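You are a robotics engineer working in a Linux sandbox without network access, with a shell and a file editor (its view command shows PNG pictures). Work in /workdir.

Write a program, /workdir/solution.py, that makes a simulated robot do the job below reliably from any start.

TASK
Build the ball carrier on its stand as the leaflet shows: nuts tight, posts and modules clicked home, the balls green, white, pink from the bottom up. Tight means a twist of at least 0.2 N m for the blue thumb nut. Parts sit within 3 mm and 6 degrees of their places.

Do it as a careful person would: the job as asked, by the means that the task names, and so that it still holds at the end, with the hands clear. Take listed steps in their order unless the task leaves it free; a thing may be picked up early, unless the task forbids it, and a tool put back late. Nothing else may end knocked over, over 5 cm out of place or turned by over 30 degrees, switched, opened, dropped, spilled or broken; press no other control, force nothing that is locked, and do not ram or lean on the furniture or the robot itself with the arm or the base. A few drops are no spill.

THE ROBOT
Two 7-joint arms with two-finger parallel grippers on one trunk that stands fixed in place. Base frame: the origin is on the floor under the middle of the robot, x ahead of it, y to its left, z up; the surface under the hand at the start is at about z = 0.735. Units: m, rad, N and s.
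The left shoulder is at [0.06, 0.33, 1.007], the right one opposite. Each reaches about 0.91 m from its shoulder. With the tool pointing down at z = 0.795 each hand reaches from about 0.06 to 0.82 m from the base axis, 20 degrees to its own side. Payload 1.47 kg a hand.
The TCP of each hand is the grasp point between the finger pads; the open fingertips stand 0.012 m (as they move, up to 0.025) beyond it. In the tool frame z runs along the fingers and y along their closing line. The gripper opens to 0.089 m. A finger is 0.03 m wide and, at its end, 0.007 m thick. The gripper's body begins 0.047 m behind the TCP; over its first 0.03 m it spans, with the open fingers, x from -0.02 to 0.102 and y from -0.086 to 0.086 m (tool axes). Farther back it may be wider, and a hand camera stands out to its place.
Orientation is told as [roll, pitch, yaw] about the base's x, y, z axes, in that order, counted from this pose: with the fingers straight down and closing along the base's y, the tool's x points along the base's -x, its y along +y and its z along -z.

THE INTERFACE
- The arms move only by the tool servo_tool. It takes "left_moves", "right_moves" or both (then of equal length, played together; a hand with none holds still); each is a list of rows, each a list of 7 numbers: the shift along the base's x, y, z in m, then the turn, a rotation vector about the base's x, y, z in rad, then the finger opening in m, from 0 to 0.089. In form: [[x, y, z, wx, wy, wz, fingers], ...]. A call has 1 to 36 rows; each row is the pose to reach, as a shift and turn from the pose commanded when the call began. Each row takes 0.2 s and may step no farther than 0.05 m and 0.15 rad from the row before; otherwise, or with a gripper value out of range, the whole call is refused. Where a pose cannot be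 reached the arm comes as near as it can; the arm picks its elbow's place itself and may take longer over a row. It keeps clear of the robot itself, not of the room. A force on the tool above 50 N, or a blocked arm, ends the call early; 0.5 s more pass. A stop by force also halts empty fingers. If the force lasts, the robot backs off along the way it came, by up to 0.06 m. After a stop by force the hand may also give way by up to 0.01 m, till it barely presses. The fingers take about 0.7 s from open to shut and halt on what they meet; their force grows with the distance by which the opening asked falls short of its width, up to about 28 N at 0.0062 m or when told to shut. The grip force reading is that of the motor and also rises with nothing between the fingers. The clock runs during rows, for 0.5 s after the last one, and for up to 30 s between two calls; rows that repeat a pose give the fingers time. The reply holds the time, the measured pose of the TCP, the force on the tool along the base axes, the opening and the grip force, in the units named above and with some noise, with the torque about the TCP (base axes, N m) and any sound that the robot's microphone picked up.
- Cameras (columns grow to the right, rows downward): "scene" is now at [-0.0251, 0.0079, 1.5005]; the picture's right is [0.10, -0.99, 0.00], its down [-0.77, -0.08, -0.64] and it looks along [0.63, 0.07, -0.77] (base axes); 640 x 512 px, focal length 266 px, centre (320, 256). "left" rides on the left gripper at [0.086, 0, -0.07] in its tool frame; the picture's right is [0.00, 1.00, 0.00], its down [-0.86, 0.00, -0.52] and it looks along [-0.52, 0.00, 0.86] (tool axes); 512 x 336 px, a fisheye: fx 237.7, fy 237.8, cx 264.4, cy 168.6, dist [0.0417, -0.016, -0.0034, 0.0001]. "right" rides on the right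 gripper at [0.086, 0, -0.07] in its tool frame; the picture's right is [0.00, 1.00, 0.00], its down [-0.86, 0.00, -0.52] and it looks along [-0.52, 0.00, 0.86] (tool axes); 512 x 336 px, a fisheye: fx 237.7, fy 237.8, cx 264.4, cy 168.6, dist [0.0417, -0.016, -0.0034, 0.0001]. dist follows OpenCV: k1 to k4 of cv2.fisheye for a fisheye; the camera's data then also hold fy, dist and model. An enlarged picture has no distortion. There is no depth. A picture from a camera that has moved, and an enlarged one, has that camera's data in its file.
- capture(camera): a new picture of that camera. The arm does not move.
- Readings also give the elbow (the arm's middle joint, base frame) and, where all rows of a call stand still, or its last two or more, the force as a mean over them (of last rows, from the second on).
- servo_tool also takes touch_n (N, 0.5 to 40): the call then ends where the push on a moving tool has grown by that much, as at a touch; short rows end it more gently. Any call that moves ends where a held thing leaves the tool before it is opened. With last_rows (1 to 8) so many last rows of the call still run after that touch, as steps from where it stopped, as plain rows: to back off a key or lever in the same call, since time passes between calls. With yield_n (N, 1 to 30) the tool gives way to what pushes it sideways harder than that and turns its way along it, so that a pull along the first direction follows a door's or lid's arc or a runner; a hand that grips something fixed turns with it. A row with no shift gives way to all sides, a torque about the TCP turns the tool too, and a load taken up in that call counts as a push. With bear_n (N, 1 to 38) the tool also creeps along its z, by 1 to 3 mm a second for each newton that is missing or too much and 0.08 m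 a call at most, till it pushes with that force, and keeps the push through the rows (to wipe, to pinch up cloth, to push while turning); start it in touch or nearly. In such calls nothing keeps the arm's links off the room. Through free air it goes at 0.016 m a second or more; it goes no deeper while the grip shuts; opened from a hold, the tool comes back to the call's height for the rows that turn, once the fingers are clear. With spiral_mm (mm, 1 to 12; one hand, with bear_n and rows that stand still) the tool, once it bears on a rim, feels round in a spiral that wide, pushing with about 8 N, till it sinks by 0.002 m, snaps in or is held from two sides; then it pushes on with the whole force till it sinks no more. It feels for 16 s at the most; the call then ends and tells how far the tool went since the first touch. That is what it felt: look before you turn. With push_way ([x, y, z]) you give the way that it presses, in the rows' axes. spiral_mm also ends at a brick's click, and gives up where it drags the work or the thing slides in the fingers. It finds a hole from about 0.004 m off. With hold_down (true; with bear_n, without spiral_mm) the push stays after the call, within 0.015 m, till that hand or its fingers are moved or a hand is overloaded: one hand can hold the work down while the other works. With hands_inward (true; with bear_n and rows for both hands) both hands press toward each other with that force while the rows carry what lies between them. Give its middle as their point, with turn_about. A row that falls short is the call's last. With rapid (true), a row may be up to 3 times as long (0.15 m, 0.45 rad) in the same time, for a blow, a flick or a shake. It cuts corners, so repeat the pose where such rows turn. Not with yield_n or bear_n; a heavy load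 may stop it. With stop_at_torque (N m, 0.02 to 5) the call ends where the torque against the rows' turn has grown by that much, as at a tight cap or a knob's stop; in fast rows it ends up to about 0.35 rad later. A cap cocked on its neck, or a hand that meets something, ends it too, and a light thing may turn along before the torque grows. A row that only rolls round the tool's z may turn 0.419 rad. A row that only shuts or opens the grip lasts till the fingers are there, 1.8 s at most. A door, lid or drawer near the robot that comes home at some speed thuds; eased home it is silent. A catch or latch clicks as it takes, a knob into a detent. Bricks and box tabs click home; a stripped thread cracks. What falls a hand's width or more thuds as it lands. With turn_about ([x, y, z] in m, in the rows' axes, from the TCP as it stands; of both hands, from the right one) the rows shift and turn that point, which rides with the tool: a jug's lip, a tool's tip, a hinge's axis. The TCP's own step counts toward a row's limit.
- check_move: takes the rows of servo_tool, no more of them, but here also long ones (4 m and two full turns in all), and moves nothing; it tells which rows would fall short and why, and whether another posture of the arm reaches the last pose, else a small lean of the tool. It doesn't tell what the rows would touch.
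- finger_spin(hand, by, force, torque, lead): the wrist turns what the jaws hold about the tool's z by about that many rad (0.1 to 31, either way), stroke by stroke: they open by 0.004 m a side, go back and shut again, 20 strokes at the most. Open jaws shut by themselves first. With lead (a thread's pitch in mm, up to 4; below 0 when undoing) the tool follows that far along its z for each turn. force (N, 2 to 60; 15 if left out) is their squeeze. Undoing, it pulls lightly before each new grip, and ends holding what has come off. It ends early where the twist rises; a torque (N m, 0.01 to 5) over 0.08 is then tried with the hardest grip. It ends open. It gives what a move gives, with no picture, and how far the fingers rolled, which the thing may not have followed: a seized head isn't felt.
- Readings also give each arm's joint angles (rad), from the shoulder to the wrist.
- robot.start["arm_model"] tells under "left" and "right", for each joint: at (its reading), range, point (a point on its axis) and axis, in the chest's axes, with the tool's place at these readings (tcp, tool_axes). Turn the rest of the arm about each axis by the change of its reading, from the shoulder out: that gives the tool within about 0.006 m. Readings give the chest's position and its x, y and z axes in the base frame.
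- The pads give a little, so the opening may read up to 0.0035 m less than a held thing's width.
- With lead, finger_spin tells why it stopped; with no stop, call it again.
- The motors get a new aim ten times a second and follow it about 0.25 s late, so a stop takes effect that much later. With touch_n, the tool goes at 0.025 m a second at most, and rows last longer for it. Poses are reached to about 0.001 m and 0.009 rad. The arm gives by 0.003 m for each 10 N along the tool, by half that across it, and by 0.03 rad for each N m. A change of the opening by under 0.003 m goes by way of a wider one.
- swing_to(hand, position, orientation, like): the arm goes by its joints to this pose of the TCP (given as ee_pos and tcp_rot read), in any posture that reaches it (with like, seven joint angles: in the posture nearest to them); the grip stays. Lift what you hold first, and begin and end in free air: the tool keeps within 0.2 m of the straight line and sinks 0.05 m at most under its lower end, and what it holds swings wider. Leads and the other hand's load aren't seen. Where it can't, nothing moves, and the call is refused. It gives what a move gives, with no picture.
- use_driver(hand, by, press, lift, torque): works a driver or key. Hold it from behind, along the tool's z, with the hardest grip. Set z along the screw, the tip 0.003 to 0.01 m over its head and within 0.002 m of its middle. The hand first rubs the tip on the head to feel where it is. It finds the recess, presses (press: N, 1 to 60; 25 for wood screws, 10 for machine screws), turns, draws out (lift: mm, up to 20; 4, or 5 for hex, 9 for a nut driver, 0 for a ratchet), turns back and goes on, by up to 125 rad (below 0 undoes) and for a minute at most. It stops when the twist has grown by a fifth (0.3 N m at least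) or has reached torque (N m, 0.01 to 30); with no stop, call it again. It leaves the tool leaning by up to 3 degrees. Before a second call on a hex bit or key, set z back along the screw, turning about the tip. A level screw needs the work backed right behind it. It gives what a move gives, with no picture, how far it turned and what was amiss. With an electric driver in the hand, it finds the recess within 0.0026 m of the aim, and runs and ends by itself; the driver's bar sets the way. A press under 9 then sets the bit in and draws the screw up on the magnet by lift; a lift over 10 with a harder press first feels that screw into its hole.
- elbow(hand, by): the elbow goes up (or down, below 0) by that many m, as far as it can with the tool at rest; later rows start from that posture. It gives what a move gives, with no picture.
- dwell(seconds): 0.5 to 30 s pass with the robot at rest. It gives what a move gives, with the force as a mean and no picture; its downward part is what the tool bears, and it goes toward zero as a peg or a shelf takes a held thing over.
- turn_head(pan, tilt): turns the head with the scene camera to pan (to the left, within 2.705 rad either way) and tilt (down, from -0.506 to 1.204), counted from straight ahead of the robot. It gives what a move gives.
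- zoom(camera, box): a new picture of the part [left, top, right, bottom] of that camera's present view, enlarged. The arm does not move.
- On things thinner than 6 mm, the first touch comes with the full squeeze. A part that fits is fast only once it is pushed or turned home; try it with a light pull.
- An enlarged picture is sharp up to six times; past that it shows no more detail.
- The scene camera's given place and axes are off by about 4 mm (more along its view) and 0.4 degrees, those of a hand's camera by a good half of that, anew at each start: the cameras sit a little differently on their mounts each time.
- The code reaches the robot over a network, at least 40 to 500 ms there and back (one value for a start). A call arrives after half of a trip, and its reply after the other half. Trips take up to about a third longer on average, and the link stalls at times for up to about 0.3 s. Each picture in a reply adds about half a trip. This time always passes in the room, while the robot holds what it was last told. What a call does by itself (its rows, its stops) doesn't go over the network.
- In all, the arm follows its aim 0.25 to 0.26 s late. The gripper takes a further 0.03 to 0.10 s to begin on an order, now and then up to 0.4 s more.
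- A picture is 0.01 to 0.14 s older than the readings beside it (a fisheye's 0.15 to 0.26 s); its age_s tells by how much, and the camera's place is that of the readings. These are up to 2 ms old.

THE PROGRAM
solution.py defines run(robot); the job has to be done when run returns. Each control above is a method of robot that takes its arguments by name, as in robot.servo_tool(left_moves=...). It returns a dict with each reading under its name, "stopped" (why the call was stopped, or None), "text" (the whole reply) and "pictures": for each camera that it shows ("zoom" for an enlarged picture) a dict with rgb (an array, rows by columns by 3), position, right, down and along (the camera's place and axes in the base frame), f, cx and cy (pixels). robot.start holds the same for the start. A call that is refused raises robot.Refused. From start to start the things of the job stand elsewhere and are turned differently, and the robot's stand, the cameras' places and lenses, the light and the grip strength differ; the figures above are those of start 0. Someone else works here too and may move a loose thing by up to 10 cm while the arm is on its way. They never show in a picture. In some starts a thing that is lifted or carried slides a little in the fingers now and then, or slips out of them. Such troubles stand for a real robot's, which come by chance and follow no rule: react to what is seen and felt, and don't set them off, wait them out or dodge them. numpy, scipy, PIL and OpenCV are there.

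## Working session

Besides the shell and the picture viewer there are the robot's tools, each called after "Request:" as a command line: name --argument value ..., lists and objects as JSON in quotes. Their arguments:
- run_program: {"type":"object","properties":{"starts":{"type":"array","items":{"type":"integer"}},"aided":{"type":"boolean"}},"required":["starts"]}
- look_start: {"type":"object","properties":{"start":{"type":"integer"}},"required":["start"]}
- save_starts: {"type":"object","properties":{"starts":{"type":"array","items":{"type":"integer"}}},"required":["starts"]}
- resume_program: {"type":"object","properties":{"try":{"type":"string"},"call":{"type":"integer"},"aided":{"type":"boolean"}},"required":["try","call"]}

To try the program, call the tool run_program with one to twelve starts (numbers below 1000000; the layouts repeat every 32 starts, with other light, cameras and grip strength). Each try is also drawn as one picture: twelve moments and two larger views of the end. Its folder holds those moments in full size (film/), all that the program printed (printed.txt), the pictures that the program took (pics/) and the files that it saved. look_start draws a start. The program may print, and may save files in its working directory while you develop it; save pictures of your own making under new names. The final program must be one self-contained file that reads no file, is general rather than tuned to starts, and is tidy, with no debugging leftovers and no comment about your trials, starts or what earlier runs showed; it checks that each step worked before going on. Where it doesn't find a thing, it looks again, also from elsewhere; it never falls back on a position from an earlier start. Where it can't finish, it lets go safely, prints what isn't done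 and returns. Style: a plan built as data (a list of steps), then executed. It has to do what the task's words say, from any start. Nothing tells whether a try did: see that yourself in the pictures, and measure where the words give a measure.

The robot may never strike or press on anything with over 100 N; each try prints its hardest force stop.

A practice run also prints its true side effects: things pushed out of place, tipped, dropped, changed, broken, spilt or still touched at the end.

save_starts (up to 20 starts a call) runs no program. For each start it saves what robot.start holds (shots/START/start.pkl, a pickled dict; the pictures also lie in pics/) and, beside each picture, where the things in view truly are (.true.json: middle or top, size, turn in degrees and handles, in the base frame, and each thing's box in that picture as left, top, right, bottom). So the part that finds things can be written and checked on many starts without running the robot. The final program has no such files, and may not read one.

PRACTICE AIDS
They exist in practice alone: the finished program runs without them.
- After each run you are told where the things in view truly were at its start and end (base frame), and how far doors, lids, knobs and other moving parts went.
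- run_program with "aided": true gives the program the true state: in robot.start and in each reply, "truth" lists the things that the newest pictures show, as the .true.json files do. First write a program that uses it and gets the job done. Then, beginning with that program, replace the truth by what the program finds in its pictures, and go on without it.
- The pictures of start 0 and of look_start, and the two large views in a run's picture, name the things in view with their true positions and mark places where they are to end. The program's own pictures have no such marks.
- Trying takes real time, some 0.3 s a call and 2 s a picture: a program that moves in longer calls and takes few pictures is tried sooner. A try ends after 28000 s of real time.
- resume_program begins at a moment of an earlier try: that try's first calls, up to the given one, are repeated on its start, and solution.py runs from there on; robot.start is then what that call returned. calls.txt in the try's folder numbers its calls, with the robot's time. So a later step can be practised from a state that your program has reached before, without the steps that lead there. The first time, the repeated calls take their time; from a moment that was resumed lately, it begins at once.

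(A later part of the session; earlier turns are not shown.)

```bash
cd /workdir; cat src/40_arm.py src/60_plan.py
```

```text
# -------------------------------------------------------------------- arms

POINTING_DOWN = np.diag([-1.0, 1.0, -1.0])
CAMERA = pose([0.086, 0.0, -0.07], rotation=np.array(
    [[0.0, -0.8557, -0.5174], [1.0, 0.0, 0.0], [0.0, -0.5174, 0.8557]]))
OPEN = 0.089
PACE = 0.025                                # between the stations of a hand's way
FINGER_HALF = 15                            # half a finger's width, mm
UPPER_ARM, FOREARM, FOREARM_RADIUS = 0.2977, 0.3512, 0.06
WRIST_BACK, WRIST_ASIDE = 0.247, 0.076      # the wrist's pivot, from the TCP
FOREARM_KINK = 0.2225                       # between the forearm and its rolling axis


def tip_reach(opening):
    """How far the fingertips stand beyond the TCP."""
    return float(np.interp(opening, [0.0, 0.014, 0.034, 0.054, 0.07, 0.089],
                           [0.0245, 0.0252, 0.0248, 0.0223, 0.0188, 0.0125]))


@lru_cache(maxsize=None)
def jaws_shape(opening_mm):
    """The two fingers with their knuckles, in the tool's frame."""
    jaw, tip = opening_mm / 2, tip_reach(opening_mm * MM) / MM
    pads = [(2 * FINGER_HALF, thick, near, far) for thick, near, far in ((7.5, 0, 4), (10.5, 4, 8), (13, 8, 42))]
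    links = [(18, 29, 38, 53), (18, 54 - 0.28 * jaw, 53, tip + 90)]
    return Shape([block("", (0, side * (jaw + thick / 2), tip - (near + far) / 2), (wide, thick, far - near))
                  for wide, thick, near, far in pads + links for side in BOTH])


PALM = Shape([block("", (0, 0, -62.5), (40, 104, 29), 4)])
HAND_BODY = Shape(PALM.solids + [block("", (-9, 0, -116), (92, 104, 78), 8), rod("", (0, 0, -222), 88, 134),
                                 block("", (92, 0, -81), (28, 28, 28)), block("", (65, 0, -108), (70, 26, 46))])


@lru_cache(maxsize=None)
def hand_shape(opening_mm):
    """The whole gripper with its camera and the wrist."""
    return Shape(jaws_shape(opening_mm).solids + HAND_BODY.solids)


def tool_axes(yaw, lean=(0, 0, 0)):
    """The axes of a tool that points down at this yaw and is then leant by a rotation vector."""
    return turn(lean) @ turn(UP * yaw) @ POINTING_DOWN


def yaw_and_lean(tool):
    axis = np.cross(-UP, tool[:3, 2])
    lean = unit(axis) * np.arctan2(length(axis), -tool[2, 2])
    return yaw_of(turn(-lean) @ tool[:3, :3] @ POINTING_DOWN), lean


def backed(tool, distance):
    """The tool drawn back along its own axis."""
    return moved(tool, -distance * tool[:3, 2])


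def glide(start, end, step=0.04, angle=0.12):
    """Poses on the straight, shortest way from start (left out) to end."""
    shift, twist = end[:3, 3] - start[:3, 3], turn_between(start, end)
    count = int(max(length(shift) / step, length(twist) / angle)) + 1
    return [moved(start, shift * k / count, twist * k / count) for k in range(1, count + 1)]


def resampled(poses, step, angle=0.13):
    """Evenly spaced poses along a chain of them, whose first is left out."""
    shifts = np.diff([each[:3, 3] for each in poses], axis=0)
    twists = np.array([turn_between(start, end) for start, end in zip(poses, poses[1:])])
    marks = np.cumsum([0, *np.maximum(length(shifts) / step, length(twists) / angle) + 1e-9])
    places = np.interp(np.linspace(0, marks[-1], int(marks[-1]) + 2)[1:-1], marks, range(len(poses)))
    return [moved(poses[int(k)], shifts[int(k)] * (k % 1), twists[int(k)] * (k % 1)) for k in places] + [poses[-1]]


@dataclass
class Posture:
    elbow: np.ndarray
    wrist: np.ndarray
    slack: float        # how much farther the arm could stretch
    bend: float         # between forearm and tool; the wrist is singular at 0
    roll: float         # of the last joint; it ends just short of 0 and of a full turn

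    def workable(self, slack=0.006, roll=0.2):
        return (self.slack > slack and self.slack < 0.47 and 0.22 < self.bend < 2.4
                and roll < self.roll < 2 * np.pi - roll)


class Arm:
    """One arm with its gripper and camera."""

    def __init__(self, link, side):
        self.link, self.side = link, side
        self.sign = 1 if side == "left" else -1
        self.shoulder = np.array([0.06, self.sign * 0.33, 1.007])
        self.aim = self.tool
        self.opening, self.parked = OPEN, False
        self.shunned = []       # poses of the tool at which something went wrong
        self.mount, self.bench = np.eye(4), None     # the camera's error of place, and its colour of the bench
        self.lens = link.robot.start["pictures"][side]

    def reading(self, name):
        return np.array(self.link.readings[f"{self.side}_{name}"])

    @property
    def tool(self):
        axes = Rotation.from_euler("xyz", self.reading("tcp_rot")).as_matrix() @ POINTING_DOWN
        return pose(self.reading("ee_pos"), rotation=axes)

    @property
    def width(self):
        return float(self.reading("gripper_width"))

    def bearing(self, point):
        return np.arctan2(*(point - self.shoulder)[1::-1])

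    def posture(self, tool):
        """How the arm stands, elbow up, with the tool at that pose."""
        axis = tool[:3, 2]
        forearm = unit(self.shoulder - tool[:3, 3]) * [1, 1, 0]
        for _ in range(4):
            aside = unit(forearm - axis * (forearm @ axis))
            wrist = tool[:3, 3] - WRIST_BACK * axis + WRIST_ASIDE * aside
            span = length(self.shoulder - wrist)
            inward = (self.shoulder - wrist) / span
            upward = unit(UP - inward * inward[2])
            rise = np.arccos(np.clip((span ** 2 + FOREARM ** 2 - UPPER_ARM ** 2) / (2 * span * FOREARM), -1, 1))
            forearm = inward * np.cos(rise + FOREARM_KINK) + upward * np.sin(rise + FOREARM_KINK)
        elbow = wrist + FOREARM * (inward * np.cos(rise) + upward * np.sin(rise))
        bend = np.arccos(np.clip(-forearm @ axis, -1, 1))
        if np.cross(forearm, axis) @ np.cross(inward, upward) > 0:
            bend = -bend
        roll = np.arctan2(aside @ tool[:3, 1], aside @ tool[:3, 0]) % (2 * np.pi)
        return Posture(elbow, wrist, UPPER_ARM + FOREARM - span, bend, roll)

    def sweep(self, start, end, roll=None):
        """Poses from start (left out) to end that turn the wrist the way its end stops allow."""
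        (yaw0, lean0), (yaw1, lean1) = yaw_and_lean(start), yaw_and_lean(end)
        roll = self.posture(start).roll if roll is None else roll
        expected = (self.posture(end).roll - roll + self.bearing(end[:3, 3]) - self.bearing(start[:3, 3]))
        twist = expected + wrap(yaw1 - yaw0 - expected)
        shift = end[:3, 3] - start[:3, 3]
        count = int(max(length(shift) / PACE, (abs(twist) + length(lean1 - lean0)) / 0.13)) + 1
        return [pose(start[:3, 3] + shift * t, rotation=tool_axes(yaw0 + twist * t, lean0 + (lean1 - lean0) * t))
                for t in np.arange(1, count + 1) / count]

    @property
    def roll(self):
        return np.pi + self.sign * self.reading("joint angles")[6]

    @property
    def twisted(self):
        """Whether the elbow has wandered far to the side."""
        return abs(self.reading("joint angles")[2]) > 1.0

    def follow(self, poses, still=0, **options):
        """Lead the tool through the poses. Gives None, or why it stopped short."""
        poses = list(poses) + [poses[-1]] * still
        while poses:
            rows, line = [], [self.aim]
            for target in poses[:36]:
                twist = turn_between(self.aim, target)
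                if rows and length(twist) > 2.9:
                    break
                rows.append([*map(float, target[:3, 3] - self.aim[:3, 3]), *map(float, twist), self.opening])
                line.append(target)
            reply = self.link.call("servo_tool", **{f"{self.side}_moves": rows}, **options)
            trouble = reply["stopped"] or ("out of reach" if "out of reach" in reply["text"] else None)
            self.aim = self.tool if trouble or "bear_n" in options else line[-1]
            if "lies on the row's line" in reply["text"]:
                self.aim = min((at for start, end in zip(line, line[1:]) for at in [start, *glide(start, end, 0.5 * MM)]),
                               key=lambda at: length(at[:3, 3] - self.aim[:3, 3]))
            if trouble:
                return trouble
            poses = poses[len(rows):]
        return None

    def slide(self, target, step=0.03, still=0, **options):
        return self.follow(glide(self.aim, target, step), still, **options)

    def swing(self, tool):
        """Go by the joints to a pose in free air, with the elbow up. Tells whether that worked."""
        posture = self.posture(tool)
        like = [-self.sign * self.bearing(posture.wrist), 0, 0, 1.7, 0, 1.4, self.sign * (posture.roll - np.pi)]
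        angles = Rotation.from_matrix(tool[:3, :3] @ POINTING_DOWN).as_euler("xyz")
        try:
            self.link.call("swing_to", hand=self.side, position=tool[:3, 3].tolist(),
                           orientation=angles.tolist(), like=[float(angle) for angle in like])
        except self.link.robot.Refused as refusal:
            log("refused", refusal)
            return False
        there = length(self.tool[:3, 3] - tool[:3, 3]) < 2.5 * MM and length(turn_between(self.tool, tool)) < 0.015
        self.aim = tool if there else self.tool
        return there

    def set_fingers(self, opening, rows=1):
        self.opening = float(np.clip(opening, 0.0, OPEN))
        return self.follow([self.aim] * rows)

    def look(self, points, border=8):
        """An enlarged view of the points through this arm's camera."""
        camera = self.tool @ CAMERA
        lens = dict(self.lens, position=camera[:3, 3], right=camera[:3, 0], down=camera[:3, 1], along=camera[:3, 2])
        pixels = View(lens, bench=self.bench).project(points)
        view = View(self.link.zoom(self.side, pixels, border, self.lens), self.mount, self.bench)
        view.jaws = [(jaws_shape(round(self.width / MM)), self.tool), (PALM, self.tool)]
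        return view


class Link:
    """The robot's controls, with the newest readings and a count of the clicks."""

    def __init__(self, robot):
        self.robot = robot
        self.readings = robot.start
        self.clicks = 0         # snaps heard, less the pops of joints that came apart again

    def call(self, control, **arguments):
        reply = getattr(self.robot, control)(**arguments)
        if "left_ee_pos" in reply:
            self.readings = reply
        for line in reply["text"].splitlines():
            if line.startswith("heard:"):
                self.clicks += line.count("snap") - line.count("pop")
        return reply

    def zoom(self, camera, pixels, border, lens):
        """An enlarged picture of the box round these pixels."""
        size = np.array(lens["rgb"].shape[1::-1])
        middle = np.clip((pixels.min(0) + pixels.max(0)) / 2, 24, size - 24)
        half = np.maximum((pixels.max(0) - pixels.min(0)) / 2 + border, 40)
        box = [*np.maximum(middle - half, 0), *np.minimum(middle + half, size)]
        return self.call("zoom", camera=camera, box=[int(v) for v in box])["pictures"]["zoom"]
# -------------------------------------------------------------------- plan

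@dataclass(frozen=True)
class Step:
    """One part of the leaflet; measures are in mm."""
    part: str
    base: str           # the thing that it is aimed at
    place: tuple        # in the base's frame
    joint: str          # "rest", "click", "thread" or "fall"
    entry: float        # how far above its place it first meets the carrier
    release: float = 0  # how far above its place it is let go
    push: float = 2     # N, with which it may feel for its way in

    @property
    def fastened(self):
        return self.joint in ("click", "thread")

    def target(self, world):
        """The part's final pose, whether or not its base is in place yet."""
        base = world.one(self.base)
        frame = base.frame if base.state in ("fixed", "built") else PLAN[turn_of(self.base)].target(world)
        return frame @ pose(np.multiply(self.place, MM))

    def berth(self, world):
        return Berth(moved(self.target(world), UP * self.release * MM),
                     (self.entry - self.release + 14) * MM, self.joint == "thread")

    def fits(self, frame, place, above=3.5):
        """Whether the part, seen at that pose, is at its place or no more than so far above it."""
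        middle, folds = SHAPES[self.part].middle, FOLDS.get(self.part)
        off = (apply(frame, middle) - apply(place, middle)) / MM
        if self.part in BALLS:
            return length(off) < 13
        frame = straightened(self.part, frame)
        askew = abs(wrap(yaw_of(frame) - yaw_of(place), 2 * np.pi / folds)) if folds else 0
        return length(off[:2]) < 4 and -4 < off[2] < above and max(askew, tilt_of(frame)) < 0.12


PLAN = [
    Step("chassis", "stand", (0, 0, 22), "rest", 9, push=10),
    *[Step("wheelset", "chassis", (x, 0, -11.5), "fall", 11, 5) for x in AXLES_X],
    Step("deck", "chassis", (0, 0, 24), "rest", 22, push=10),
    *[Step("nut", "deck", (x, 0, 10), "thread", 11.6, push=5) for x in STUDS_X],
    Step("headlamp", "deck", (-116, 0, 10), "click", 6),
    Step("motor", "deck", (110, 0, 10), "click", 6),
    Step("battery", "deck", (38, 0, 10), "click", 6, push=5),
    Step("receiver", "deck", (38, 0, 34), "click", 6, push=5),
    *[Step("post", "deck", (RACK_X + x, y, 10), "click", 9.5) for x, y in SQUARE],
    Step("teal frame", "deck", (RACK_X, 0, 80), "fall", 105, 45),
    Step("purple frame", "deck", (RACK_X, 0, 162), "fall", 23, 5),
    Step("green ball", "deck", (RACK_X, 0, 10), "fall", 160, 149),
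    Step("white ball", "deck", (RACK_X, 0, 62), "fall", 108, 97),
    Step("pink ball", "deck", (RACK_X, 0, 114), "fall", 56, 45),
    Step("cross", "deck", (RACK_X, 0, 172), "fall", 13, 5),
]


def turn_of(name):
    """The index of the last step that takes a part of that name."""
    return max(index for index, step in enumerate(PLAN) if step.part == name)
```

```bash
cd /workdir; cat src/50_world.py
```

```text
# ------------------------------------------------------- world and planning

LOOK_BACK = 0.07        # how far before a grasp the hand stops to look
LIFT = 0.03             # how far a part goes straight up before it travels
LET_GO = 0.007          # how much the jaws open to leave a part
MARGIN = 0.018          # what a travelling hand keeps from everything
SKIM = 0.003            # how high a part goes while it is drawn out from under another
CRUISE_Z = 0.825        # no empty hand travels lower
RANK_COST = dict.fromkeys(("post", *BALLS), 2.5)    # of each later grip of a part, where that is more than usual
HEIGHT_COST = 25        # how much longer a load's way counts for each metre that it could fall
CHEAP = 0.1             # costs that differ by less count as the same


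class Trouble(Exception):
    """A move went wrong; it can be tried again after a fresh look round."""


@dataclass(eq=False)
class Thing:
    name: str
    frame: np.ndarray
    state: str = "loose"        # or "fixed", "held", "lost", "built"
    examined: bool = False      # it was lost, and has been measured from several sides
    step: object = None         # of the plan, in which it was built in

    @property
    def shape(self):
        return SHAPES[self.name]

    @property
    def middle(self):
        return apply(self.frame, self.shape.middle)

    @property
    def skin(self):
        return apply(self.frame, self.shape.skin)

    @property
    def astray(self):
        """Whether it has fallen over, or onto something."""
        return self.examined and (tilt_of(self.frame) > 0.04 or lowest(self.shape, self.frame) > 2.5 * MM)


class World:
    """What is known to stand on the bench."""

    def __init__(self):
        self.things = []

    def named(self, name, state=None):
        return [thing for thing in self.things if thing.name == name and state in (None, thing.state)]

    def one(self, name):
        return self.named(name)[0]

    def standing(self, *left_out):
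        return [thing for thing in self.things if thing.state not in ("held", "lost") and thing not in left_out]

    def others(self, *left_out):
        return [(thing.shape, thing.frame) for thing in self.standing(*left_out)]

    def cloud(self, *left_out):
        return np.vstack([np.zeros((0, 3))] + [thing.skin for thing in self.standing(*left_out)])

    def vacant(self, name, frame, itself=None):
        """Whether a thing of that name could be at that pose without being, or being in, another."""
        body, middle = apply(frame, SHAPES[name].skin[::5]), apply(frame, SHAPES[name].middle)
        return all(other.shape.gap(other.frame, body, MM) > -6 * MM
                   and (other.name != name or length(other.middle - middle) > 0.015) for other in self.standing(itself))

    def built(self, step):
        """The part that stands on the carrier for a step of the plan, or None."""
        return next((thing for thing in self.things if thing.state == "built" and thing.step is step), None)

    def sockets(self):
        """The poses of posts in their holder."""
        return [self.one("post holder").frame @ pose([x * MM, 0, 0.015]) for x in HOLDER_X]


@dataclass(eq=False)
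class Grasp:
    tool: np.ndarray        # in the part's frame
    width: float
    kind: tuple             # grasps of one kind differ only by a symmetry of the part
    cost: float             # for a poor hold


def holds(name, grip, yaw, roll):
    """Ways to close on a grip: lean, the tool's axes, how far aside and how deep in mm, and a cost.

    A part that may fall over can also be taken from all round, and with the corner of a pad.
    """
    level = tool_axes(np.radians(yaw)) @ turn(np.radians([roll, 0, 0]))
    for lean in (0, -10, 10, -20, 20, -30, 30, -42, 42, -52, 52):
        axes = level @ turn(np.radians([0, lean, 0]))
        slope, steep = abs(axes[2, 0]), -axes[2, 2]
        too_low = grip.floor - (grip.middle[2] - grip.depth * steep - FINGER_HALF * slope)
        aside = np.clip(too_low / slope, 0, grip.play) if lean else 0
        depth = grip.depth - max(0, too_low - aside * slope) / steep
        if depth > 0:
            yield lean, axes, round(aside * np.sign(axes[2, 0]), 2), round(depth, 2), 0
    for lean in range(-170, 190, 10) if name in RESTS and not roll else ():
        axes = level @ turn(np.radians([0, lean, 0]))
        for depth, side in product((9, 6.5, 4.8, 3), (0, -1, 1)):
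            yield lean, axes, side * (FINGER_HALF - depth), depth, 3 + (9 - depth) ** 2 / 9 + 0.5 * abs(side)


@lru_cache(maxsize=None)
def grasps_of(name):
    """All the ways to take a part."""
    result = []
    for rank, grip in enumerate(GRIPS[name]):
        tip = tip_reach(grip.width * MM) / MM
        for yaw, roll in product(grip.yaws, grip.rolls):
            plain = yaw % (360 // FOLDS[name]) if name in FOLDS else 0
            family, middle = (rank, plain, roll * (name != "wheelset")), turn(UP * np.radians(yaw - plain)) @ grip.middle
            for lean, axes, aside, depth, cost in holds(name, grip, yaw, roll):
                result.append(Grasp(pose((middle + axes @ [aside, 0, depth - tip]) * MM, rotation=axes),
                                    grip.width * MM, (rank,) if name in BALLS else (*family, lean, aside, depth),
                                    RANK_COST.get(name, 0.4) * rank + cost))
    return result


def slant_cost(tools):
    """A cost for how far tools are from pointing down."""
    lean, roll = np.moveaxis(np.degrees(np.arcsin(np.clip(tools[..., 2, :2], -1, 1))), -1, 0)
    return np.where(tools[..., 2, 2] < -0.45, (lean / 16) ** 2 + (roll / 22) ** 2, np.inf)


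def lowest(shape, frame):
    """How high above the bench a shape begins."""
    return (shape.skin @ frame[2, :3]).min() + frame[2, 3] - TABLE_Z


def clearance(arm, tool, opening, cloud, load=None, enough=0.02):
    """How far the hand, the forearm and a load (its shape and pose in the hand) keep from a cloud."""
    gap = min(enough, apply(tool, HAND_BODY.hull)[:, 2].min() - TABLE_Z)
    gap = hand_shape(round(opening / MM)).gap(tool, cloud, gap)
    if load and gap > 0:
        gap = load[0].gap(tool @ load[1], cloud, min(gap, lowest(load[0], tool @ load[1])))
    posture = arm.posture(tool)
    tall = cloud[cloud[:, 2] > posture.wrist[2] - 0.09] - posture.wrist
    forearm = unit(posture.elbow - posture.wrist)
    beside = tall - np.clip(tall @ forearm, 0, FOREARM)[:, None] * forearm
    return min(gap, length(beside).min(initial=1) - FOREARM_RADIUS)


def around(cloud, point):
    """The part of a cloud that a hand working at the point could meet."""
    return cloud[length(cloud[:, :2] - point[:2]) < 0.15 + 1.5 * (cloud[:, 2] - TABLE_Z)]


def strain(arm, tools):
    """A cost for how near the arm comes to its limits at these poses; infinite beyond them."""
    postures = [arm.posture(tool) for tool in tools]
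    other_arm = min(length((point - arm.shoulder * [1, -1, 1])[:2]) for point in (tools[0][:3, 3], postures[0].wrist))
    if other_arm < 0.27 or not all(posture.workable() for posture in postures):
        return np.inf
    failures = sum(length(tools[0][:3, 3] - tool[:3, 3]) < 0.03 and length(turn_between(tools[0], tool)) < 0.4
                   for tool in arm.shunned)
    return 2 * failures + max(max(0, 1 - posture.slack / 0.035) ** 2 * 3 + max(0, abs(posture.roll - np.pi) - 2.3) * 2
                              + max(0, 0.45 - posture.bend) * 5 for posture in postures)


def crowding(gap):
    return (max(0, 6 * MM - gap) / (2.5 * MM)) ** 2


def blindness(tool, point, cloud):
    """A cost for what stands in the hand camera's line of sight to a point."""
    line = apply(tool, CAMERA[:3, 3]) - point
    tall = cloud[cloud[:, 2] > point[2] + 0.04] - point
    beside = tall - np.clip(tall @ line / (line @ line), 0, 1)[:, None] * line
    return 1 - length(beside).min(initial=0.012) / 0.012


def jaws_fit(grasp, tool, cloud):
    """Whether the closed fingers stay off the bench and off all other things."""
    jaws = jaws_shape(round(grasp.width / MM) + 1)
    return apply(tool, jaws.hull)[:, 2].min() > TABLE_Z + 0.5 * MM and jaws.gap(tool, cloud, MM) > 0.3 * MM


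def headroom_cost(arm, tool, opening, cloud):
    """A cost for what keeps a hand from coming straight down to a pose."""
    rises = [rise for rise in (0.04, 0.09, 0.14, 0.19) if tool[2, 3] + rise < cloud[:, 2].max(initial=0) + 0.03]
    return 4 * any(clearance(arm, raised(arm, tool, tool[2, 3] + rise), opening, cloud, enough=6 * MM) < 5 * MM
                   for rise in rises)


def way_out(thing, cloud):
    """The level shift that best frees a thing from what overhangs it, with a cost for that and for any rubbing."""
    def cost(shift):
        stations = [shift + UP * LIFT / 2, shift + UP * LIFT] + [shift * part + UP * SKIM for part in (0.5, 1) if shift.any()]
        rubbing = sum(np.maximum(0, -thing.shape.gaps(moved(thing.frame, at), cloud, 0)).sum() for at in stations)
        return 6 * np.tanh(rubbing / (0.02 if thing.examined else 0.004)) + shift.any() + 20 * length(shift)

    shifts = [np.zeros(3)]
    if cost(shifts[0]) > 1:
        shifts += [turn(UP * yaw)[:, 0] * far for far in (0.012, 0.025, 0.045) for yaw in np.arange(8) * np.pi / 4]
    return min(((shift, cost(shift)) for shift in shifts), key=lambda way: way[1])


def pick_cost(arm, thing, grasp, cloud, shift):
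    """The cost of taking a thing in that way and out by that shift, and the opening with which to come down on it."""
    tool = thing.frame @ grasp.tool
    looking, lifted = backed(tool, LOOK_BACK), moved(tool, shift + UP * LIFT)
    cost = strain(arm, [tool, looking, lifted]) if jaws_fit(grasp, tool, cloud) else np.inf
    if cost == np.inf or hand_shape(round(grasp.width / MM) + 3).gap(tool, thing.skin, MM) < 0:
        return np.inf, None
    if shift.any() and not jaws_fit(grasp, moved(tool, shift + UP * SKIM), cloud):
        return np.inf, None
    cost += blindness(looking, thing.middle if thing.examined else thing.frame[:3, 3], cloud)
    if thing.name == "post":
        cost += 4 * max(0, 1 - length(apply(inverse(thing.frame) @ looking, CAMERA[:3, 3])[:2]) / 0.045)
    best = np.inf, None
    for spare in (14 * MM, 8 * MM):
        opening = min(grasp.width + spare, OPEN)
        if clearance(arm, tool, opening, cloud, enough=2 * MM) > 1.2 * MM:
            gap = min(clearance(arm, at, opening, cloud, enough=6 * MM)
                      for at in (backed(tool, 5 * MM), backed(tool, 0.03), looking, lifted))
            if gap > 1.5 * MM:
                best = min(best, (cost + crowding(min(gap, (opening - grasp.width) / 2)), opening))
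            if gap >= 6 * MM:
                break
    if best[1] is None:
        return best
    return best[0] + max(headroom_cost(arm, at, best[1], cloud) for at in (looking, lifted)), best[1]


def place_cost(arm, grasp, berth, cloud):
    """The cost of bringing a part, held in that way, down to a berth."""
    tool = berth.frame @ grasp.tool
    hover = moved(tool, UP * berth.hover)
    if berth.spun and length(backed(grasp.tool, 0.1)[:2, 3]) + length(grasp.tool[:2, 3]) > MM:
        return np.inf
    cost = strain(arm, [tool, hover, backed(tool, LOOK_BACK)]) if jaws_fit(grasp, tool, cloud) else np.inf
    opening = min(grasp.width + LET_GO, OPEN)
    if cost == np.inf or clearance(arm, tool, opening, cloud, enough=MM) < 0.5 * MM:
        return np.inf
    poses = [moved(tool, UP * 5 * MM), hover, backed(tool, 0.025), backed(tool, LOOK_BACK)]
    poses += [moved(poses[0], rotation_vector=UP * yaw) for yaw in np.arange(1, 8 * berth.spun) * np.pi / 4]
    gap = min(clearance(arm, at, opening, cloud, enough=6 * MM) for at in poses)
    if gap < MM:
        return np.inf
    return (cost + crowding(gap) + 2.5 * blindness(hover, berth.frame[:3, 3], cloud)
            + headroom_cost(arm, hover, opening, cloud))


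@dataclass
class Berth:
    """Where a part is let go, and from how far above it comes down."""
    frame: np.ndarray
    hover: float = 0.03
    spun: bool = False


@dataclass
class Move:
    arm: Arm
    thing: Thing
    pick: Grasp
    opening: float
    place: Grasp
    cost: float


@dataclass
class Touch:
    """The closed fingertips on a part's top, and how far they draw it along."""
    arm: Arm
    thing: Thing
    tool: np.ndarray
    shift: np.ndarray
    cost: float


class Picker:
    """The ways for these arms to take one thing out of a cloud, each worked out when first needed."""

    def __init__(self, arms, thing, cloud):
        self.arms, self.thing, self.cloud = arms, thing, cloud
        self.round_thing = around(cloud, thing.middle)
        self.grasps = grasps_of(thing.name)
        self.tools = np.array([grasp.tool for grasp in self.grasps])
        self.shift, freeing = way_out(thing, self.round_thing)
        self.plain_costs = freeing + slant_cost(thing.frame @ self.tools) + [grasp.cost for grasp in self.grasps]
        self.picks = {}

    def best(self, berth=None, bound=np.inf):
        """The cheapest move under a bound that takes the thing and, if a berth is given, brings it there."""
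        best, twins, places = None, {}, {}
        for grasp, slant in zip(self.grasps, slant_cost(berth.frame @ self.tools)) if berth else ():
            if slant < bound:
                twins.setdefault(grasp.kind, []).append((slant, grasp))
        least = {kind: min(slant for slant, _ in each) for kind, each in twins.items()}
        floors = self.plain_costs + [least.get(grasp.kind, np.inf) if berth else 0 for grasp in self.grasps]
        for index, arm in product(np.argsort(floors, kind="stable"), self.arms):
            pick, plain = self.grasps[index], self.plain_costs[index]
            if floors[index] >= bound - CHEAP:
                break
            if plain + places.get((arm, pick.kind), [0])[0] >= bound - CHEAP:
                continue
            if (arm, pick) not in self.picks:
                self.picks[arm, pick] = pick_cost(arm, self.thing, pick, self.round_thing, self.shift)
            cost, opening = self.picks[arm, pick]
            if floors[index] + cost < bound:
                if (arm, pick.kind) not in places:
                    places[arm, pick.kind] = self.best_place(arm, twins[pick.kind], berth) if berth else (0, pick)
                total = plain + cost + places[arm, pick.kind][0]
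                if total < bound:
                    place = places[arm, pick.kind][1] if berth else pick
                    best, bound = Move(arm, self.thing, pick, opening, place, total), total
        return best

    def best_place(self, arm, twins, berth):
        best, cloud = (np.inf, None), around(self.cloud, berth.frame[:3, 3])
        for slant, grasp in sorted(twins, key=lambda twin: twin[0]):
            if slant < best[0] - CHEAP:
                best = min(best, (slant + place_cost(arm, grasp, berth, cloud), grasp), key=lambda one: one[0])
        return best


def raised(arm, tool, height):
    """The tool lifted to at least that height, and drawn in as far as the arm's reach asks for."""
    tool = moved(tool, UP * max(0, height - tool[2, 3]))
    inward = unit((arm.shoulder - tool[:3, 3]) * [1, 1, 0])
    for _ in range(30):
        if arm.posture(tool).slack > 0.005:
            break
        tool = moved(tool, 0.01 * inward)
    return tool


def route(arm, start, goal, roll, opening, cloud, load=None):
    """Poses that lead from start to goal, clear of the cloud and no higher than need be; or None.

    A load goes round things rather than high over them, but never out beyond all of them.
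    """
    line = [start] + arm.sweep(start, goal, roll)
    ends = {0: start, len(line) - 1: goal}
    floor = max(end[2, 3] + LIFT - lowest(load[0], end @ load[1]) for end in (start, goal)) if load else CRUISE_Z
    heights = sorted({start[2, 3], goal[2, 3], *(floor + PACE * np.arange(-4, (1.3 - floor) / PACE))})
    across, lanes = PACE * unit(np.cross(UP, goal[:3, 3] - start[:3, 3])), 4 if load else 0
    inmost = np.min([cloud.min(0, initial=np.inf) + 0.06, start[:3, 3], goal[:3, 3]], 0)[:2] - MM
    first, last = ((place, 0, heights.index(end[2, 3])) for place, end in ends.items())
    turning = 0.15 * length(turn_between(*line[:2]))

    @lru_cache(maxsize=None)
    def point(place, lane, level):
        return np.array([*line[place][:2, 3], heights[level]]) + across * lane

    @lru_cache(maxsize=None)
    def nearby(place):
        return near(cloud, line[place][:3, 3], 0.36)

    @lru_cache(maxsize=None)
    def station(place, lane, level):
        tool = moved(line[place], point(place, lane, level) - line[place][:3, 3])
        if (place, lane, level) not in (first, last):
            tool = raised(arm, tool, 0)
            too_low = heights[level] < min(floor, ends[place][2, 3] if place in ends and not lane else floor)
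            if too_low or lane and any(tool[:2, 3] < inmost) or not arm.posture(tool).workable(0, -1):
                return tool, -np.inf
        return tool, clearance(arm, tool, opening, nearby(place), load, MARGIN)

    def stride(one, other):
        return length(point(*one) - point(*other)) + turning * abs(one[0] - other[0])

    def exposure(stop):
        return HEIGHT_COST * max(0, heights[stop[2]] - floor) if load else 0

    def passable(one, other):
        needed = min(0.6 * MARGIN, stride(one, other) / 2 + MM)
        for end in (first, last):
            if one[:2] == other[:2] == end[:2]:
                needed = min(station(*end)[1] - 2 * MM, 4 * MM)
        return min(station(*one)[1], station(*other)[1]) >= needed

    queue, visited = [(0, 0, [first, first])], set()
    while queue:
        _, cost, path = heappop(queue)
        stop = path[-1]
        if stop in visited or not passable(*path[-2:]):
            continue
        if stop == last:
            return [station(*each)[0] for each in path[2:]]
        visited.add(stop)
        dread = 30 * (1 - station(*stop)[1] / MARGIN) + exposure(stop)
        for ahead, aside, rise in product((0, 1), (-1, 0, 1), (-1, 0, 1)):
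            place, lane, level = onward = stop[0] + ahead, stop[1] + aside, stop[2] + rise
            if onward not in visited and place < len(line) and abs(lane) <= lanes and 0 <= level < len(heights):
                total = cost + stride(stop, onward) * (1 + dread)
                climb = abs(exposure(last) ** 2 - exposure(onward) ** 2) / (2 * HEIGHT_COST)
                heappush(queue, (total + 1.5 * stride(onward, last) + climb, total, path + [onward]))
    return None
```

```bash
cd /workdir; cat src/70_eyes.py
```

```text
# ------------------------------------------------------------------ looking

WORK_AREA = np.array([[0.24, -0.5], [0.92, 0.66]])
FIXTURES = ("post holder", "ball tray", "wheel tray")
SWING_Z = 1.1                                # the tool is above all things, even if it dips
SURE = 0.55                                  # a search's score that leaves no doubt
RECOGNISED = 0.72                            # the same for the share of a lost part's edges
PROPPED = (1, 1, 6 * MM, 0.04, 0.04, 1)      # the freedom of a thing that may lie on a tray
MEASURED = (2 * MM, 2 * MM, 0.3 * MM, 0.01, 0.01, 0.03)     # the same for one whose pose is known well
CARRYING_STEP = 0.016                        # of a row, with a part in the hand
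# The share of its edges that a part shows from close by if it stands upright.
LEAST_SHARE = {"chassis": 0.35, "nut": 0.6, "headlamp": 0.68, "motor": 0.55, "battery": 0.72, "receiver": 0.65}


class Mover:
    """Takes the hands from place to place, one at a time and clear of all that is known."""

    def __init__(self, link, world):
        self.link, self.world = link, world
        self.arms = [Arm(link, side) for side in ("left", "right")]

    def travel(self, arm, goal):
        """Take an empty hand somewhere, with the other one out of the way."""
        for other in self.arms:
            if other is not arm:
                self.park(other)
        if arm.parked or arm.twisted:
            self.swing(arm, raised(arm, goal, SWING_Z))
        arm.parked = False
        self.lead(arm, self.way(arm, arm.aim, goal))

    def way(self, arm, start, goal, load=None):
        path = route(arm, start, goal, arm.roll, max(arm.opening, arm.width), self.world.cloud(), load)
        if path is None:
            raise Trouble("no clear way for the hand")
        return resampled([start] + path, CARRYING_STEP if load else 0.035)

    def lead(self, arm, way):
        stop = arm.follow(way, still=1)
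        if stop and (stop != "out of reach" or length(arm.tool[:3, 3] - way[-1][:3, 3]) > 0.01):
            raise Trouble(stop)

    def swing(self, arm, goal):
        """Take an empty hand up above all things, and there into a fresh posture."""
        if arm.aim[2, 3] < SWING_Z - 0.01:
            top = raised(arm, arm.aim, SWING_Z)
            path = route(arm, arm.aim, top, arm.roll, arm.width, self.world.cloud())
            arm.follow(resampled([arm.aim] + (path or [backed(arm.aim, LOOK_BACK), top]), 0.035))
        return arm.tool[2, 3] > SWING_Z - 0.02 and arm.swing(goal)

    def park(self, arm):
        """Take an arm out of the way and out of the head's view."""
        goal = pose([0.27, arm.sign * 0.54, SWING_Z], rotation=tool_axes(arm.sign * 2.6))
        if not arm.parked and not self.swing(arm, goal):
            self.lead(arm, self.way(arm, arm.aim, goal))
        arm.parked = True

    def vantage(self, arms, point, distance, yaws=np.arange(0, 360, 30), unlike=None):
        """A hand and its pose for a look at the point; the yaws count from the arm's bearing.

        The look is steep; or, given earlier views, slanting, open and from another side than they.
        """
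        ray, cloud = np.array([-0.375, 0, 0.927]), around(self.world.cloud(), point)
        options = []
        for farther, lean, yaw, arm in product((1, 1.3), (0, 20, -20, 40, -40), yaws, arms):
            axes = tool_axes(arm.bearing(point) + np.radians(yaw)) @ turn([0, np.radians(lean), 0])
            tool = pose(point - axes @ (CAMERA[:3, 3] + farther * distance * ray), rotation=axes)
            options.append(((lean / 25) ** 2 + 10 * (farther - 1) + strain(arm, [tool]) + 0.3 * arm.parked, arm, tool))
        eyes = np.array([apply(tool, CAMERA[:3, 3]) for _, _, tool in options])
        sights = unit(eyes - point)
        costs = np.array([cost for cost, _, _ in options]) + 10 * np.abs((1 if unlike is None else 0.9) - sights[:, 2])
        if unlike is not None:
            costs += 6 * sum((shape.struck(frame, point + 0.015 * sights, sights) >= 0 for shape, frame in self.world.others()), 0)
            costs += sum(8 * np.maximum(0, 1 - length(sights - unit(view.eye - point)) / 0.7) for view in unlike)
        for index in np.argsort(costs):
            _, arm, tool = options[index]
            if costs[index] < np.inf and clearance(arm, tool, OPEN, cloud) > MARGIN and tool[2, 3] > CRUISE_Z:
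                return arm, tool
        return None, None


class Lookout:
    """Keeps the world up to date by the head's camera and the hands'."""

    def __init__(self, link, world, mover):
        self.link, self.world, self.mover = link, world, mover
        self.mount = np.eye(4)
        self.lens = self.view = self.before = None

    def overview(self):
        """The whole work area from the head, with the arms out of the way."""
        for arm in self.mover.arms:
            self.mover.park(arm)
        if self.lens is None:
            self.link.call("turn_head", pan=0.08, tilt=0.9)
            self.lens = self.link.call("capture", camera="scene")["pictures"]["scene"]
        corners = View(self.lens).project(np.array([[x, y, TABLE_Z] for x, y in product(*WORK_AREA.T)]))
        (left, top), (right, bottom) = corners.min(0).astype(int), corners.max(0).astype(int)
        width = int(0.56 * (right - left))
        top = (top + bottom) // 2 - int(0.45 * width)
        tiles = [self.link.call("zoom", camera="scene", box=[int(x), int(top), int(x + width), int(top + 0.8 * width)])
                 for x in (left, right - width)]
        self.view = View(stitched(*(tile["pictures"]["zoom"] for tile in tiles)), self.mount)
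        return self.view

    def peek(self, arms, point, distance, radius, **options):
        """A hand's view of a patch of the bench, or None if no hand gets there."""
        arm, tool = self.mover.vantage(arms, point, distance, **options)
        if arm is None:
            return None
        arm.opening = OPEN
        self.mover.travel(arm, tool)
        return arm.look(point + radius * np.array([[1, 0, 0], [-1, 0, 0], [0, 1, 0], [0, -1, 0]]))

    def spots(self, view, name, centre, half_spans, least=SURE, itself=None, rests=(UPRIGHT,)):
        """Poses of a thing of that name in a view, at places that no other is known to fill."""
        found = search(view, name, centre, half_spans, self.world.others(itself), rests=rests)
        return [frame for frame, score in found if score > least and self.world.vacant(name, frame, itself)]

    def sweep(self, first):
        """Views by the hands of patches all over the work area, from one point outward."""
        patches = [np.array([x, y, TABLE_Z]) for x in (0.72, 0.42) for y in (-0.27, 0.05, 0.4)]
        for patch in sorted([first * [1, 1, 0] + UP * TABLE_Z, *patches], key=lambda patch: length(patch - first)):
            view = self.peek(self.mover.arms, patch, 0.34, 0.22)
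            if view:
                yield view, patch

    def seek(self, name, least=SURE):
        """The pose of a thing that stands upright: looked for from the head, then by the hands."""
        centre, half_spans = WORK_AREA.mean(0), np.ptp(WORK_AREA, axis=0) / 2
        for frame in self.spots(self.view, name, centre, half_spans, least):
            return frame
        hints = self.spots(self.view, name, centre, half_spans, 0.35) + [pose([*centre, TABLE_Z])]
        for view, patch in self.sweep(hints[0][:3, 3]):
            for frame in self.spots(view, name, patch, (0.22, 0.22)):
                return frame
        raise Trouble(f"the {name} is nowhere to be seen")

    def survey(self):
        """Find the fixtures and all the parts, and set the cameras right. Tells that it is through."""
        world, view = self.world, self.overview()
        world.things.clear()
        world.things.append(Thing("stand", self.seek("stand"), "fixed"))
        for aside in (0.01, 0.8):
            guess = pose(world.one("stand").frame[:3, 3] + [0.145, aside, 0])
            frame = locate(view, "leaflet", guess, 0.09, 0.15)[0]
            world.things.append(Thing("leaflet", locate(view, "leaflet", frame, 0.02, 0.04)[0], "fixed"))
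        for name in FIXTURES:
            world.things.append(Thing(name, self.seek(name, least=0.47), "fixed"))
        world.things += [Thing("post", frame) for frame in world.sockets()]
        unseen = [step.part for step in PLAN if step.part != "post"] + ["gear"]
        for name in sorted(unseen, key=lambda name: name == "white ball"):
            for frame in self.spots(view, name, WORK_AREA.mean(0), np.ptp(WORK_AREA, axis=0) / 2)[:1]:
                world.things.append(Thing(name, frame, "fixed" if name == "gear" else "loose"))
                unseen.remove(name)
        if "deck" in unseen:
            world.things.append(Thing("deck", self.seek("deck")))
            unseen.remove("deck")
        for arm in self.mover.arms[::-1]:
            self.calibrate_hand(arm)
        self.calibrate_head()
        for name in unseen:
            if name != "gear":
                world.things.append(Thing(name, self.seek(name)))
        return True

    def calibrate_hand(self, arm):
        """Measure how a hand's camera sits and tints, by looking at both ends of the deck from two sides."""
        deck = self.world.one("deck")
        for _ in range(3):
            views = [self.peek([arm], apply(deck.frame, [x, 0, 0.01]), 0.19, 0.085, yaws=yaws)
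                     for x, yaws in ((-0.06, (90, 60)), (0.06, (90, 60)), (0.06, (270, 240)), (-0.06, (270, 240)))]
            views = [view for view in views if view]
            if len(views) > 2:
                arm.bench, others = np.median([view.bench_colour() for view in views], 0), self.world.others(deck)
                for view in views:
                    view.bench = arm.bench
                start = locate(views[0], "deck", deck.frame, 0.025, 0.05, others)[0]
                mount, frame, share = calibrate(views, deck.shape, start, others)
                log("calibrated", arm.side, len(views), share, mount[:3, 3] / MM, np.degrees(turn_between(np.eye(4), mount)), frame)
                if share > 0.6:
                    arm.mount = mount
                    return
            self.refresh()
        raise Trouble("a hand's camera could not be set right")

    def calibrate_head(self):
        """Correct the head's camera, and all that it found, by what the hands see of the fixtures."""
        eye, axes = self.view.eye, self.view.frame[:3, :3]
        rows, offsets, measured = [], [], {}
        for thing in map(self.world.one, ("wheel tray", "stand", "post holder")):
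            view = self.peek(self.mover.arms, thing.middle, 0.2 if thing.name == "stand" else 0.3, thing.shape.radius + 0.02)
            if view is None:
                continue
            frame, share, guess = max(((*locate(view, thing.name, guess, 0.025, 0.04, self.world.others(thing)), guess)
                                       for guess in both_ways(thing.name, thing.frame)), key=lambda tried: tried[1])
            log("fixture", thing.name, share, frame, thing.frame)
            if share > 0.4:
                thing.frame, measured[thing] = guess, frame
                for end in (thing.shape.low, thing.shape.high):
                    seen, true = apply(thing.frame, end), apply(frame, end)
                    for normal in np.linalg.svd([seen - eye])[2][1:]:
                        rows.append(np.hstack([normal @ axes, np.cross(seen - eye, normal) @ axes]))
                        offsets.append((true - seen) @ normal)
        if self.world.one("stand") not in measured:
            raise Trouble("the stand could not be measured")
        step = robust_step(np.array(rows), np.array(offsets), 0.1, 0.03, [4 * MM] * 3 + [0.007] * 3, np.zeros(6))
        change = self.view.frame @ pose(step[:3], rotation=turn(step[3:])) @ inverse(self.view.frame)
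        self.mount = self.mount @ pose(step[:3], rotation=turn(step[3:]))
        self.view.remount(self.mount)
        for thing in self.world.things:
            ray = apply(change, thing.middle) - self.view.eye
            shift = self.view.eye + ray * (thing.middle[2] - self.view.eye[2]) / ray[2] - thing.middle
            thing.frame = measured.get(thing, moved(thing.frame, shift, UP * yaw_of(change)))
        for post, frame in zip(self.world.named("post"), self.world.sockets()):
            post.frame = frame

    def refresh(self):
        """Check from the head that the loose parts lie where they were; look for those that are lost."""
        view = self.overview()
        for thing in self.world.things:
            if thing.state == "loose" and thing.name != "post" and not thing.astray or thing.name == "gear":
                if locate(view, thing.name, thing.frame, 5 * MM, 0.04, self.world.others(thing))[1] < 0.45:
                    for frame in self.spots(view, thing.name, thing.middle, (0.16, 0.16), SURE, thing)[:1]:
                        if length(apply(frame, thing.shape.middle) - thing.middle) > 0.012:
                            log("moved", thing.name, thing.frame, frame)
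                            thing.frame, thing.examined = frame, False
        for thing in self.world.things:
            if thing.state == "lost":
                self.find(thing)
        self.before = view

    def find(self, thing):
        """Look for a part that has fallen or was moved, and measure it from close by.

        The longer that takes, the poorer a fit will do.
        """
        tried, best, sure = [], (None, 0), min(RECOGNISED, LEAST_SHARE.get(thing.name, 1) + 0.2)
        for point in self.leads(thing):
            if all(length(point - other) > 0.035 for other in tried):
                tried.append(point)
                frame, share = self.examine(thing, point)
                if share > 0.4 and length(apply(frame, thing.shape.middle) - point) > 0.035:
                    frame, share = self.examine(thing, apply(frame, thing.shape.middle), frame)
                best = max(best, (frame, share), key=lambda one: one[1])
            if best[1] > sure - 0.025 * len(tried):
                break
        if best[1] < sure - 0.2:
            raise Trouble(f"the {thing.name} is nowhere to be seen")
        thing.frame, thing.state, thing.examined = best[0], "loose", True
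        log("found", thing.name, thing.frame, thing.astray)

    def leads(self, thing):
        """Points near which a lost part may lie, the likeliest first."""
        cloud, last = self.world.cloud(), thing.middle
        for ray in changes(self.view, self.before or self.view, thing.shape, WORK_AREA):
            for height in (0.015, 0.07, 0.15, 0.24):
                point = self.view.eye + ray * (TABLE_Z + height - self.view.eye[2]) / ray[2]
                if height < 0.02 or length(cloud - point).min() < 0.03:
                    yield point
        for frame in self.spots(self.view, thing.name, WORK_AREA.mean(0), np.ptp(WORK_AREA, axis=0) / 2, 0.45, thing)[:2]:
            yield apply(frame, thing.shape.middle)
        below = near(cloud[cloud[:, 2] < last[2]], last, 0.02)
        yield np.array([*last[:2], below[:, 2].max(initial=TABLE_Z) + 0.015])
        for view, patch in self.sweep(last):
            for frame in self.spots(view, thing.name, patch, (0.22, 0.22), 0.4, thing, RESTS.get(thing.name, [UPRIGHT])[:4])[:2]:
                yield apply(frame, thing.shape.middle)

    def examine(self, thing, point, guess=None):
        """The pose of a part that lies near a point in any way, seen from three sides, and how well it fits."""
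        name, shape, views = thing.name, thing.shape, []
        span = shape.radius + 0.05
        for _ in range(3):
            view = self.peek(self.mover.arms, point, 0.16 + 0.7 * shape.radius, span, unlike=views)
            views += [view] if view else []
        cloud = self.world.cloud(thing)

        def credit(frame):
            height, foot = lowest(shape, frame), np.array([[[*apply(frame, shape.middle)[:2], TABLE_Z]]])
            if height < -0.012 or not self.view.over_bench(foot).all() or not self.world.vacant(name, frame, thing):
                return 0
            return 1 if height > -4 * MM and min(height, shape.gap(frame, cloud, 0.01)) < 7 * MM else 0.5

        guesses = [thing.frame if guess is None else guess] + sketches(views, name, point, span)
        frame, share = reconstruct(views, name, guesses, self.world.others(thing), credit)
        log("examine", name, point / MM, len(views), share, frame, keep(views, name, point, self.world))
        if frame is None or len(views) < 2:
            return None, 0
        frame = straightened(name, facing(views, name, frame))
        grounded = lowest(shape, frame) < (7 if shape.gap(frame, cloud, 0.01) > 7 * MM else 3) * MM
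        for rest in RESTS.get(name, [UPRIGHT]) if grounded else ():
            lying = resting(name, rest)
            error = np.cross(frame[:3, :3] @ lying[2, :3], UP)
            if frame[2, :3] @ lying[2, :3] > 0 and length(error) < min(0.1, 4 * MM / shape.radius):
                frame = turned(frame, shape.middle, error)
                frame = fit(views, shape, moved(frame, -UP * lowest(shape, frame)), LYING, self.world.others(thing))[0]
        return frame, share

    def inspect(self, arm, thing):
        """Measure a loose thing from close by. Tells whether it is there."""
        view = arm.look(apply(thing.frame, thing.shape.hull), 22)
        others = self.world.others(thing)
        if thing.examined:
            grounded = abs(lowest(thing.shape, thing.frame)) < 0.1 * MM
            frame, share = locate(view, thing.name, thing.frame, 4 * MM, 0, others, np.minimum(MEASURED, LYING if grounded else 1))
        elif thing.name == "post":
            frame, share = locate(view, "post", thing.frame, 4 * MM, 0, others, (1, 1, MM, 0.02, 0.02, 1e-5))
        elif thing.shape.radius > 0.1:
            frame, share = locate(view, thing.name, thing.frame, 7 * MM, 0.03, others)
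        else:
            found = search(view, thing.name, thing.middle, (thing.shape.radius + 0.02,) * 2, others, 2, False)
            frame, share = found[0] if found else (thing.frame, 0)
            frame = facing([view], thing.name, frame)
            if any(tray.shape.gap(tray.frame, apply(frame, thing.shape.skin), MM) < MM
                   for tray in map(self.world.one, FIXTURES)):
                frame, share = fit([view], thing.shape, frame, PROPPED if thing.name in FOLDS else PROPPED[:3] + (1e-5,) * 3,
                                   others, (4, 3, 2, 1.5, 1.2, 1.2))
        log("inspect", thing.name, share, frame, thing.frame)
        there = share > (0.33 if thing.examined else LEAST_SHARE.get(thing.name, 0.5))
        if there:
            off = yaw_of(frame) - yaw_of(thing.frame)
            same = off - wrap(off, 2 * np.pi / FOLDS[thing.name]) if thing.name in FOLDS else off
            thing.frame = frame if thing.examined else frame @ pose(yaw=-same)
        return there

    def confirm(self, arm, thing, step):
        """Whether a part that a hand has just left is seen at its place on the carrier."""
        shape, place, others = thing.shape, thing.frame, self.world.others(thing)
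        view = arm.look(near(thing.skin, place[:3, 3], 0.085), 22)
        if thing.name in BALLS:
            cap = thing.skin[length(thing.skin - thing.middle - 0.026 * unit(UP + unit(view.eye - thing.middle))) < 0.014]
            colour = np.full(len(cap), shape.solids[0].colour)
            log("verify", view.sample(colour, cap).mean(), place, place)
            if view.sample(colour, cap).mean() > 0.4:
                return True
        else:
            frame, share = fit([view], shape, place, MEASURED, others, (4, 3, 2, 1.2, 1.2))
            log("verify", share, frame, place)
            if share > 0.48 and step.fits(facing([view], thing.name, frame), place):
                return True
        frame, share = self.examine(thing, thing.middle)
        return share > min(0.52, LEAST_SHARE.get(thing.name, 1) + 0.1) and step.fits(frame, place)
```

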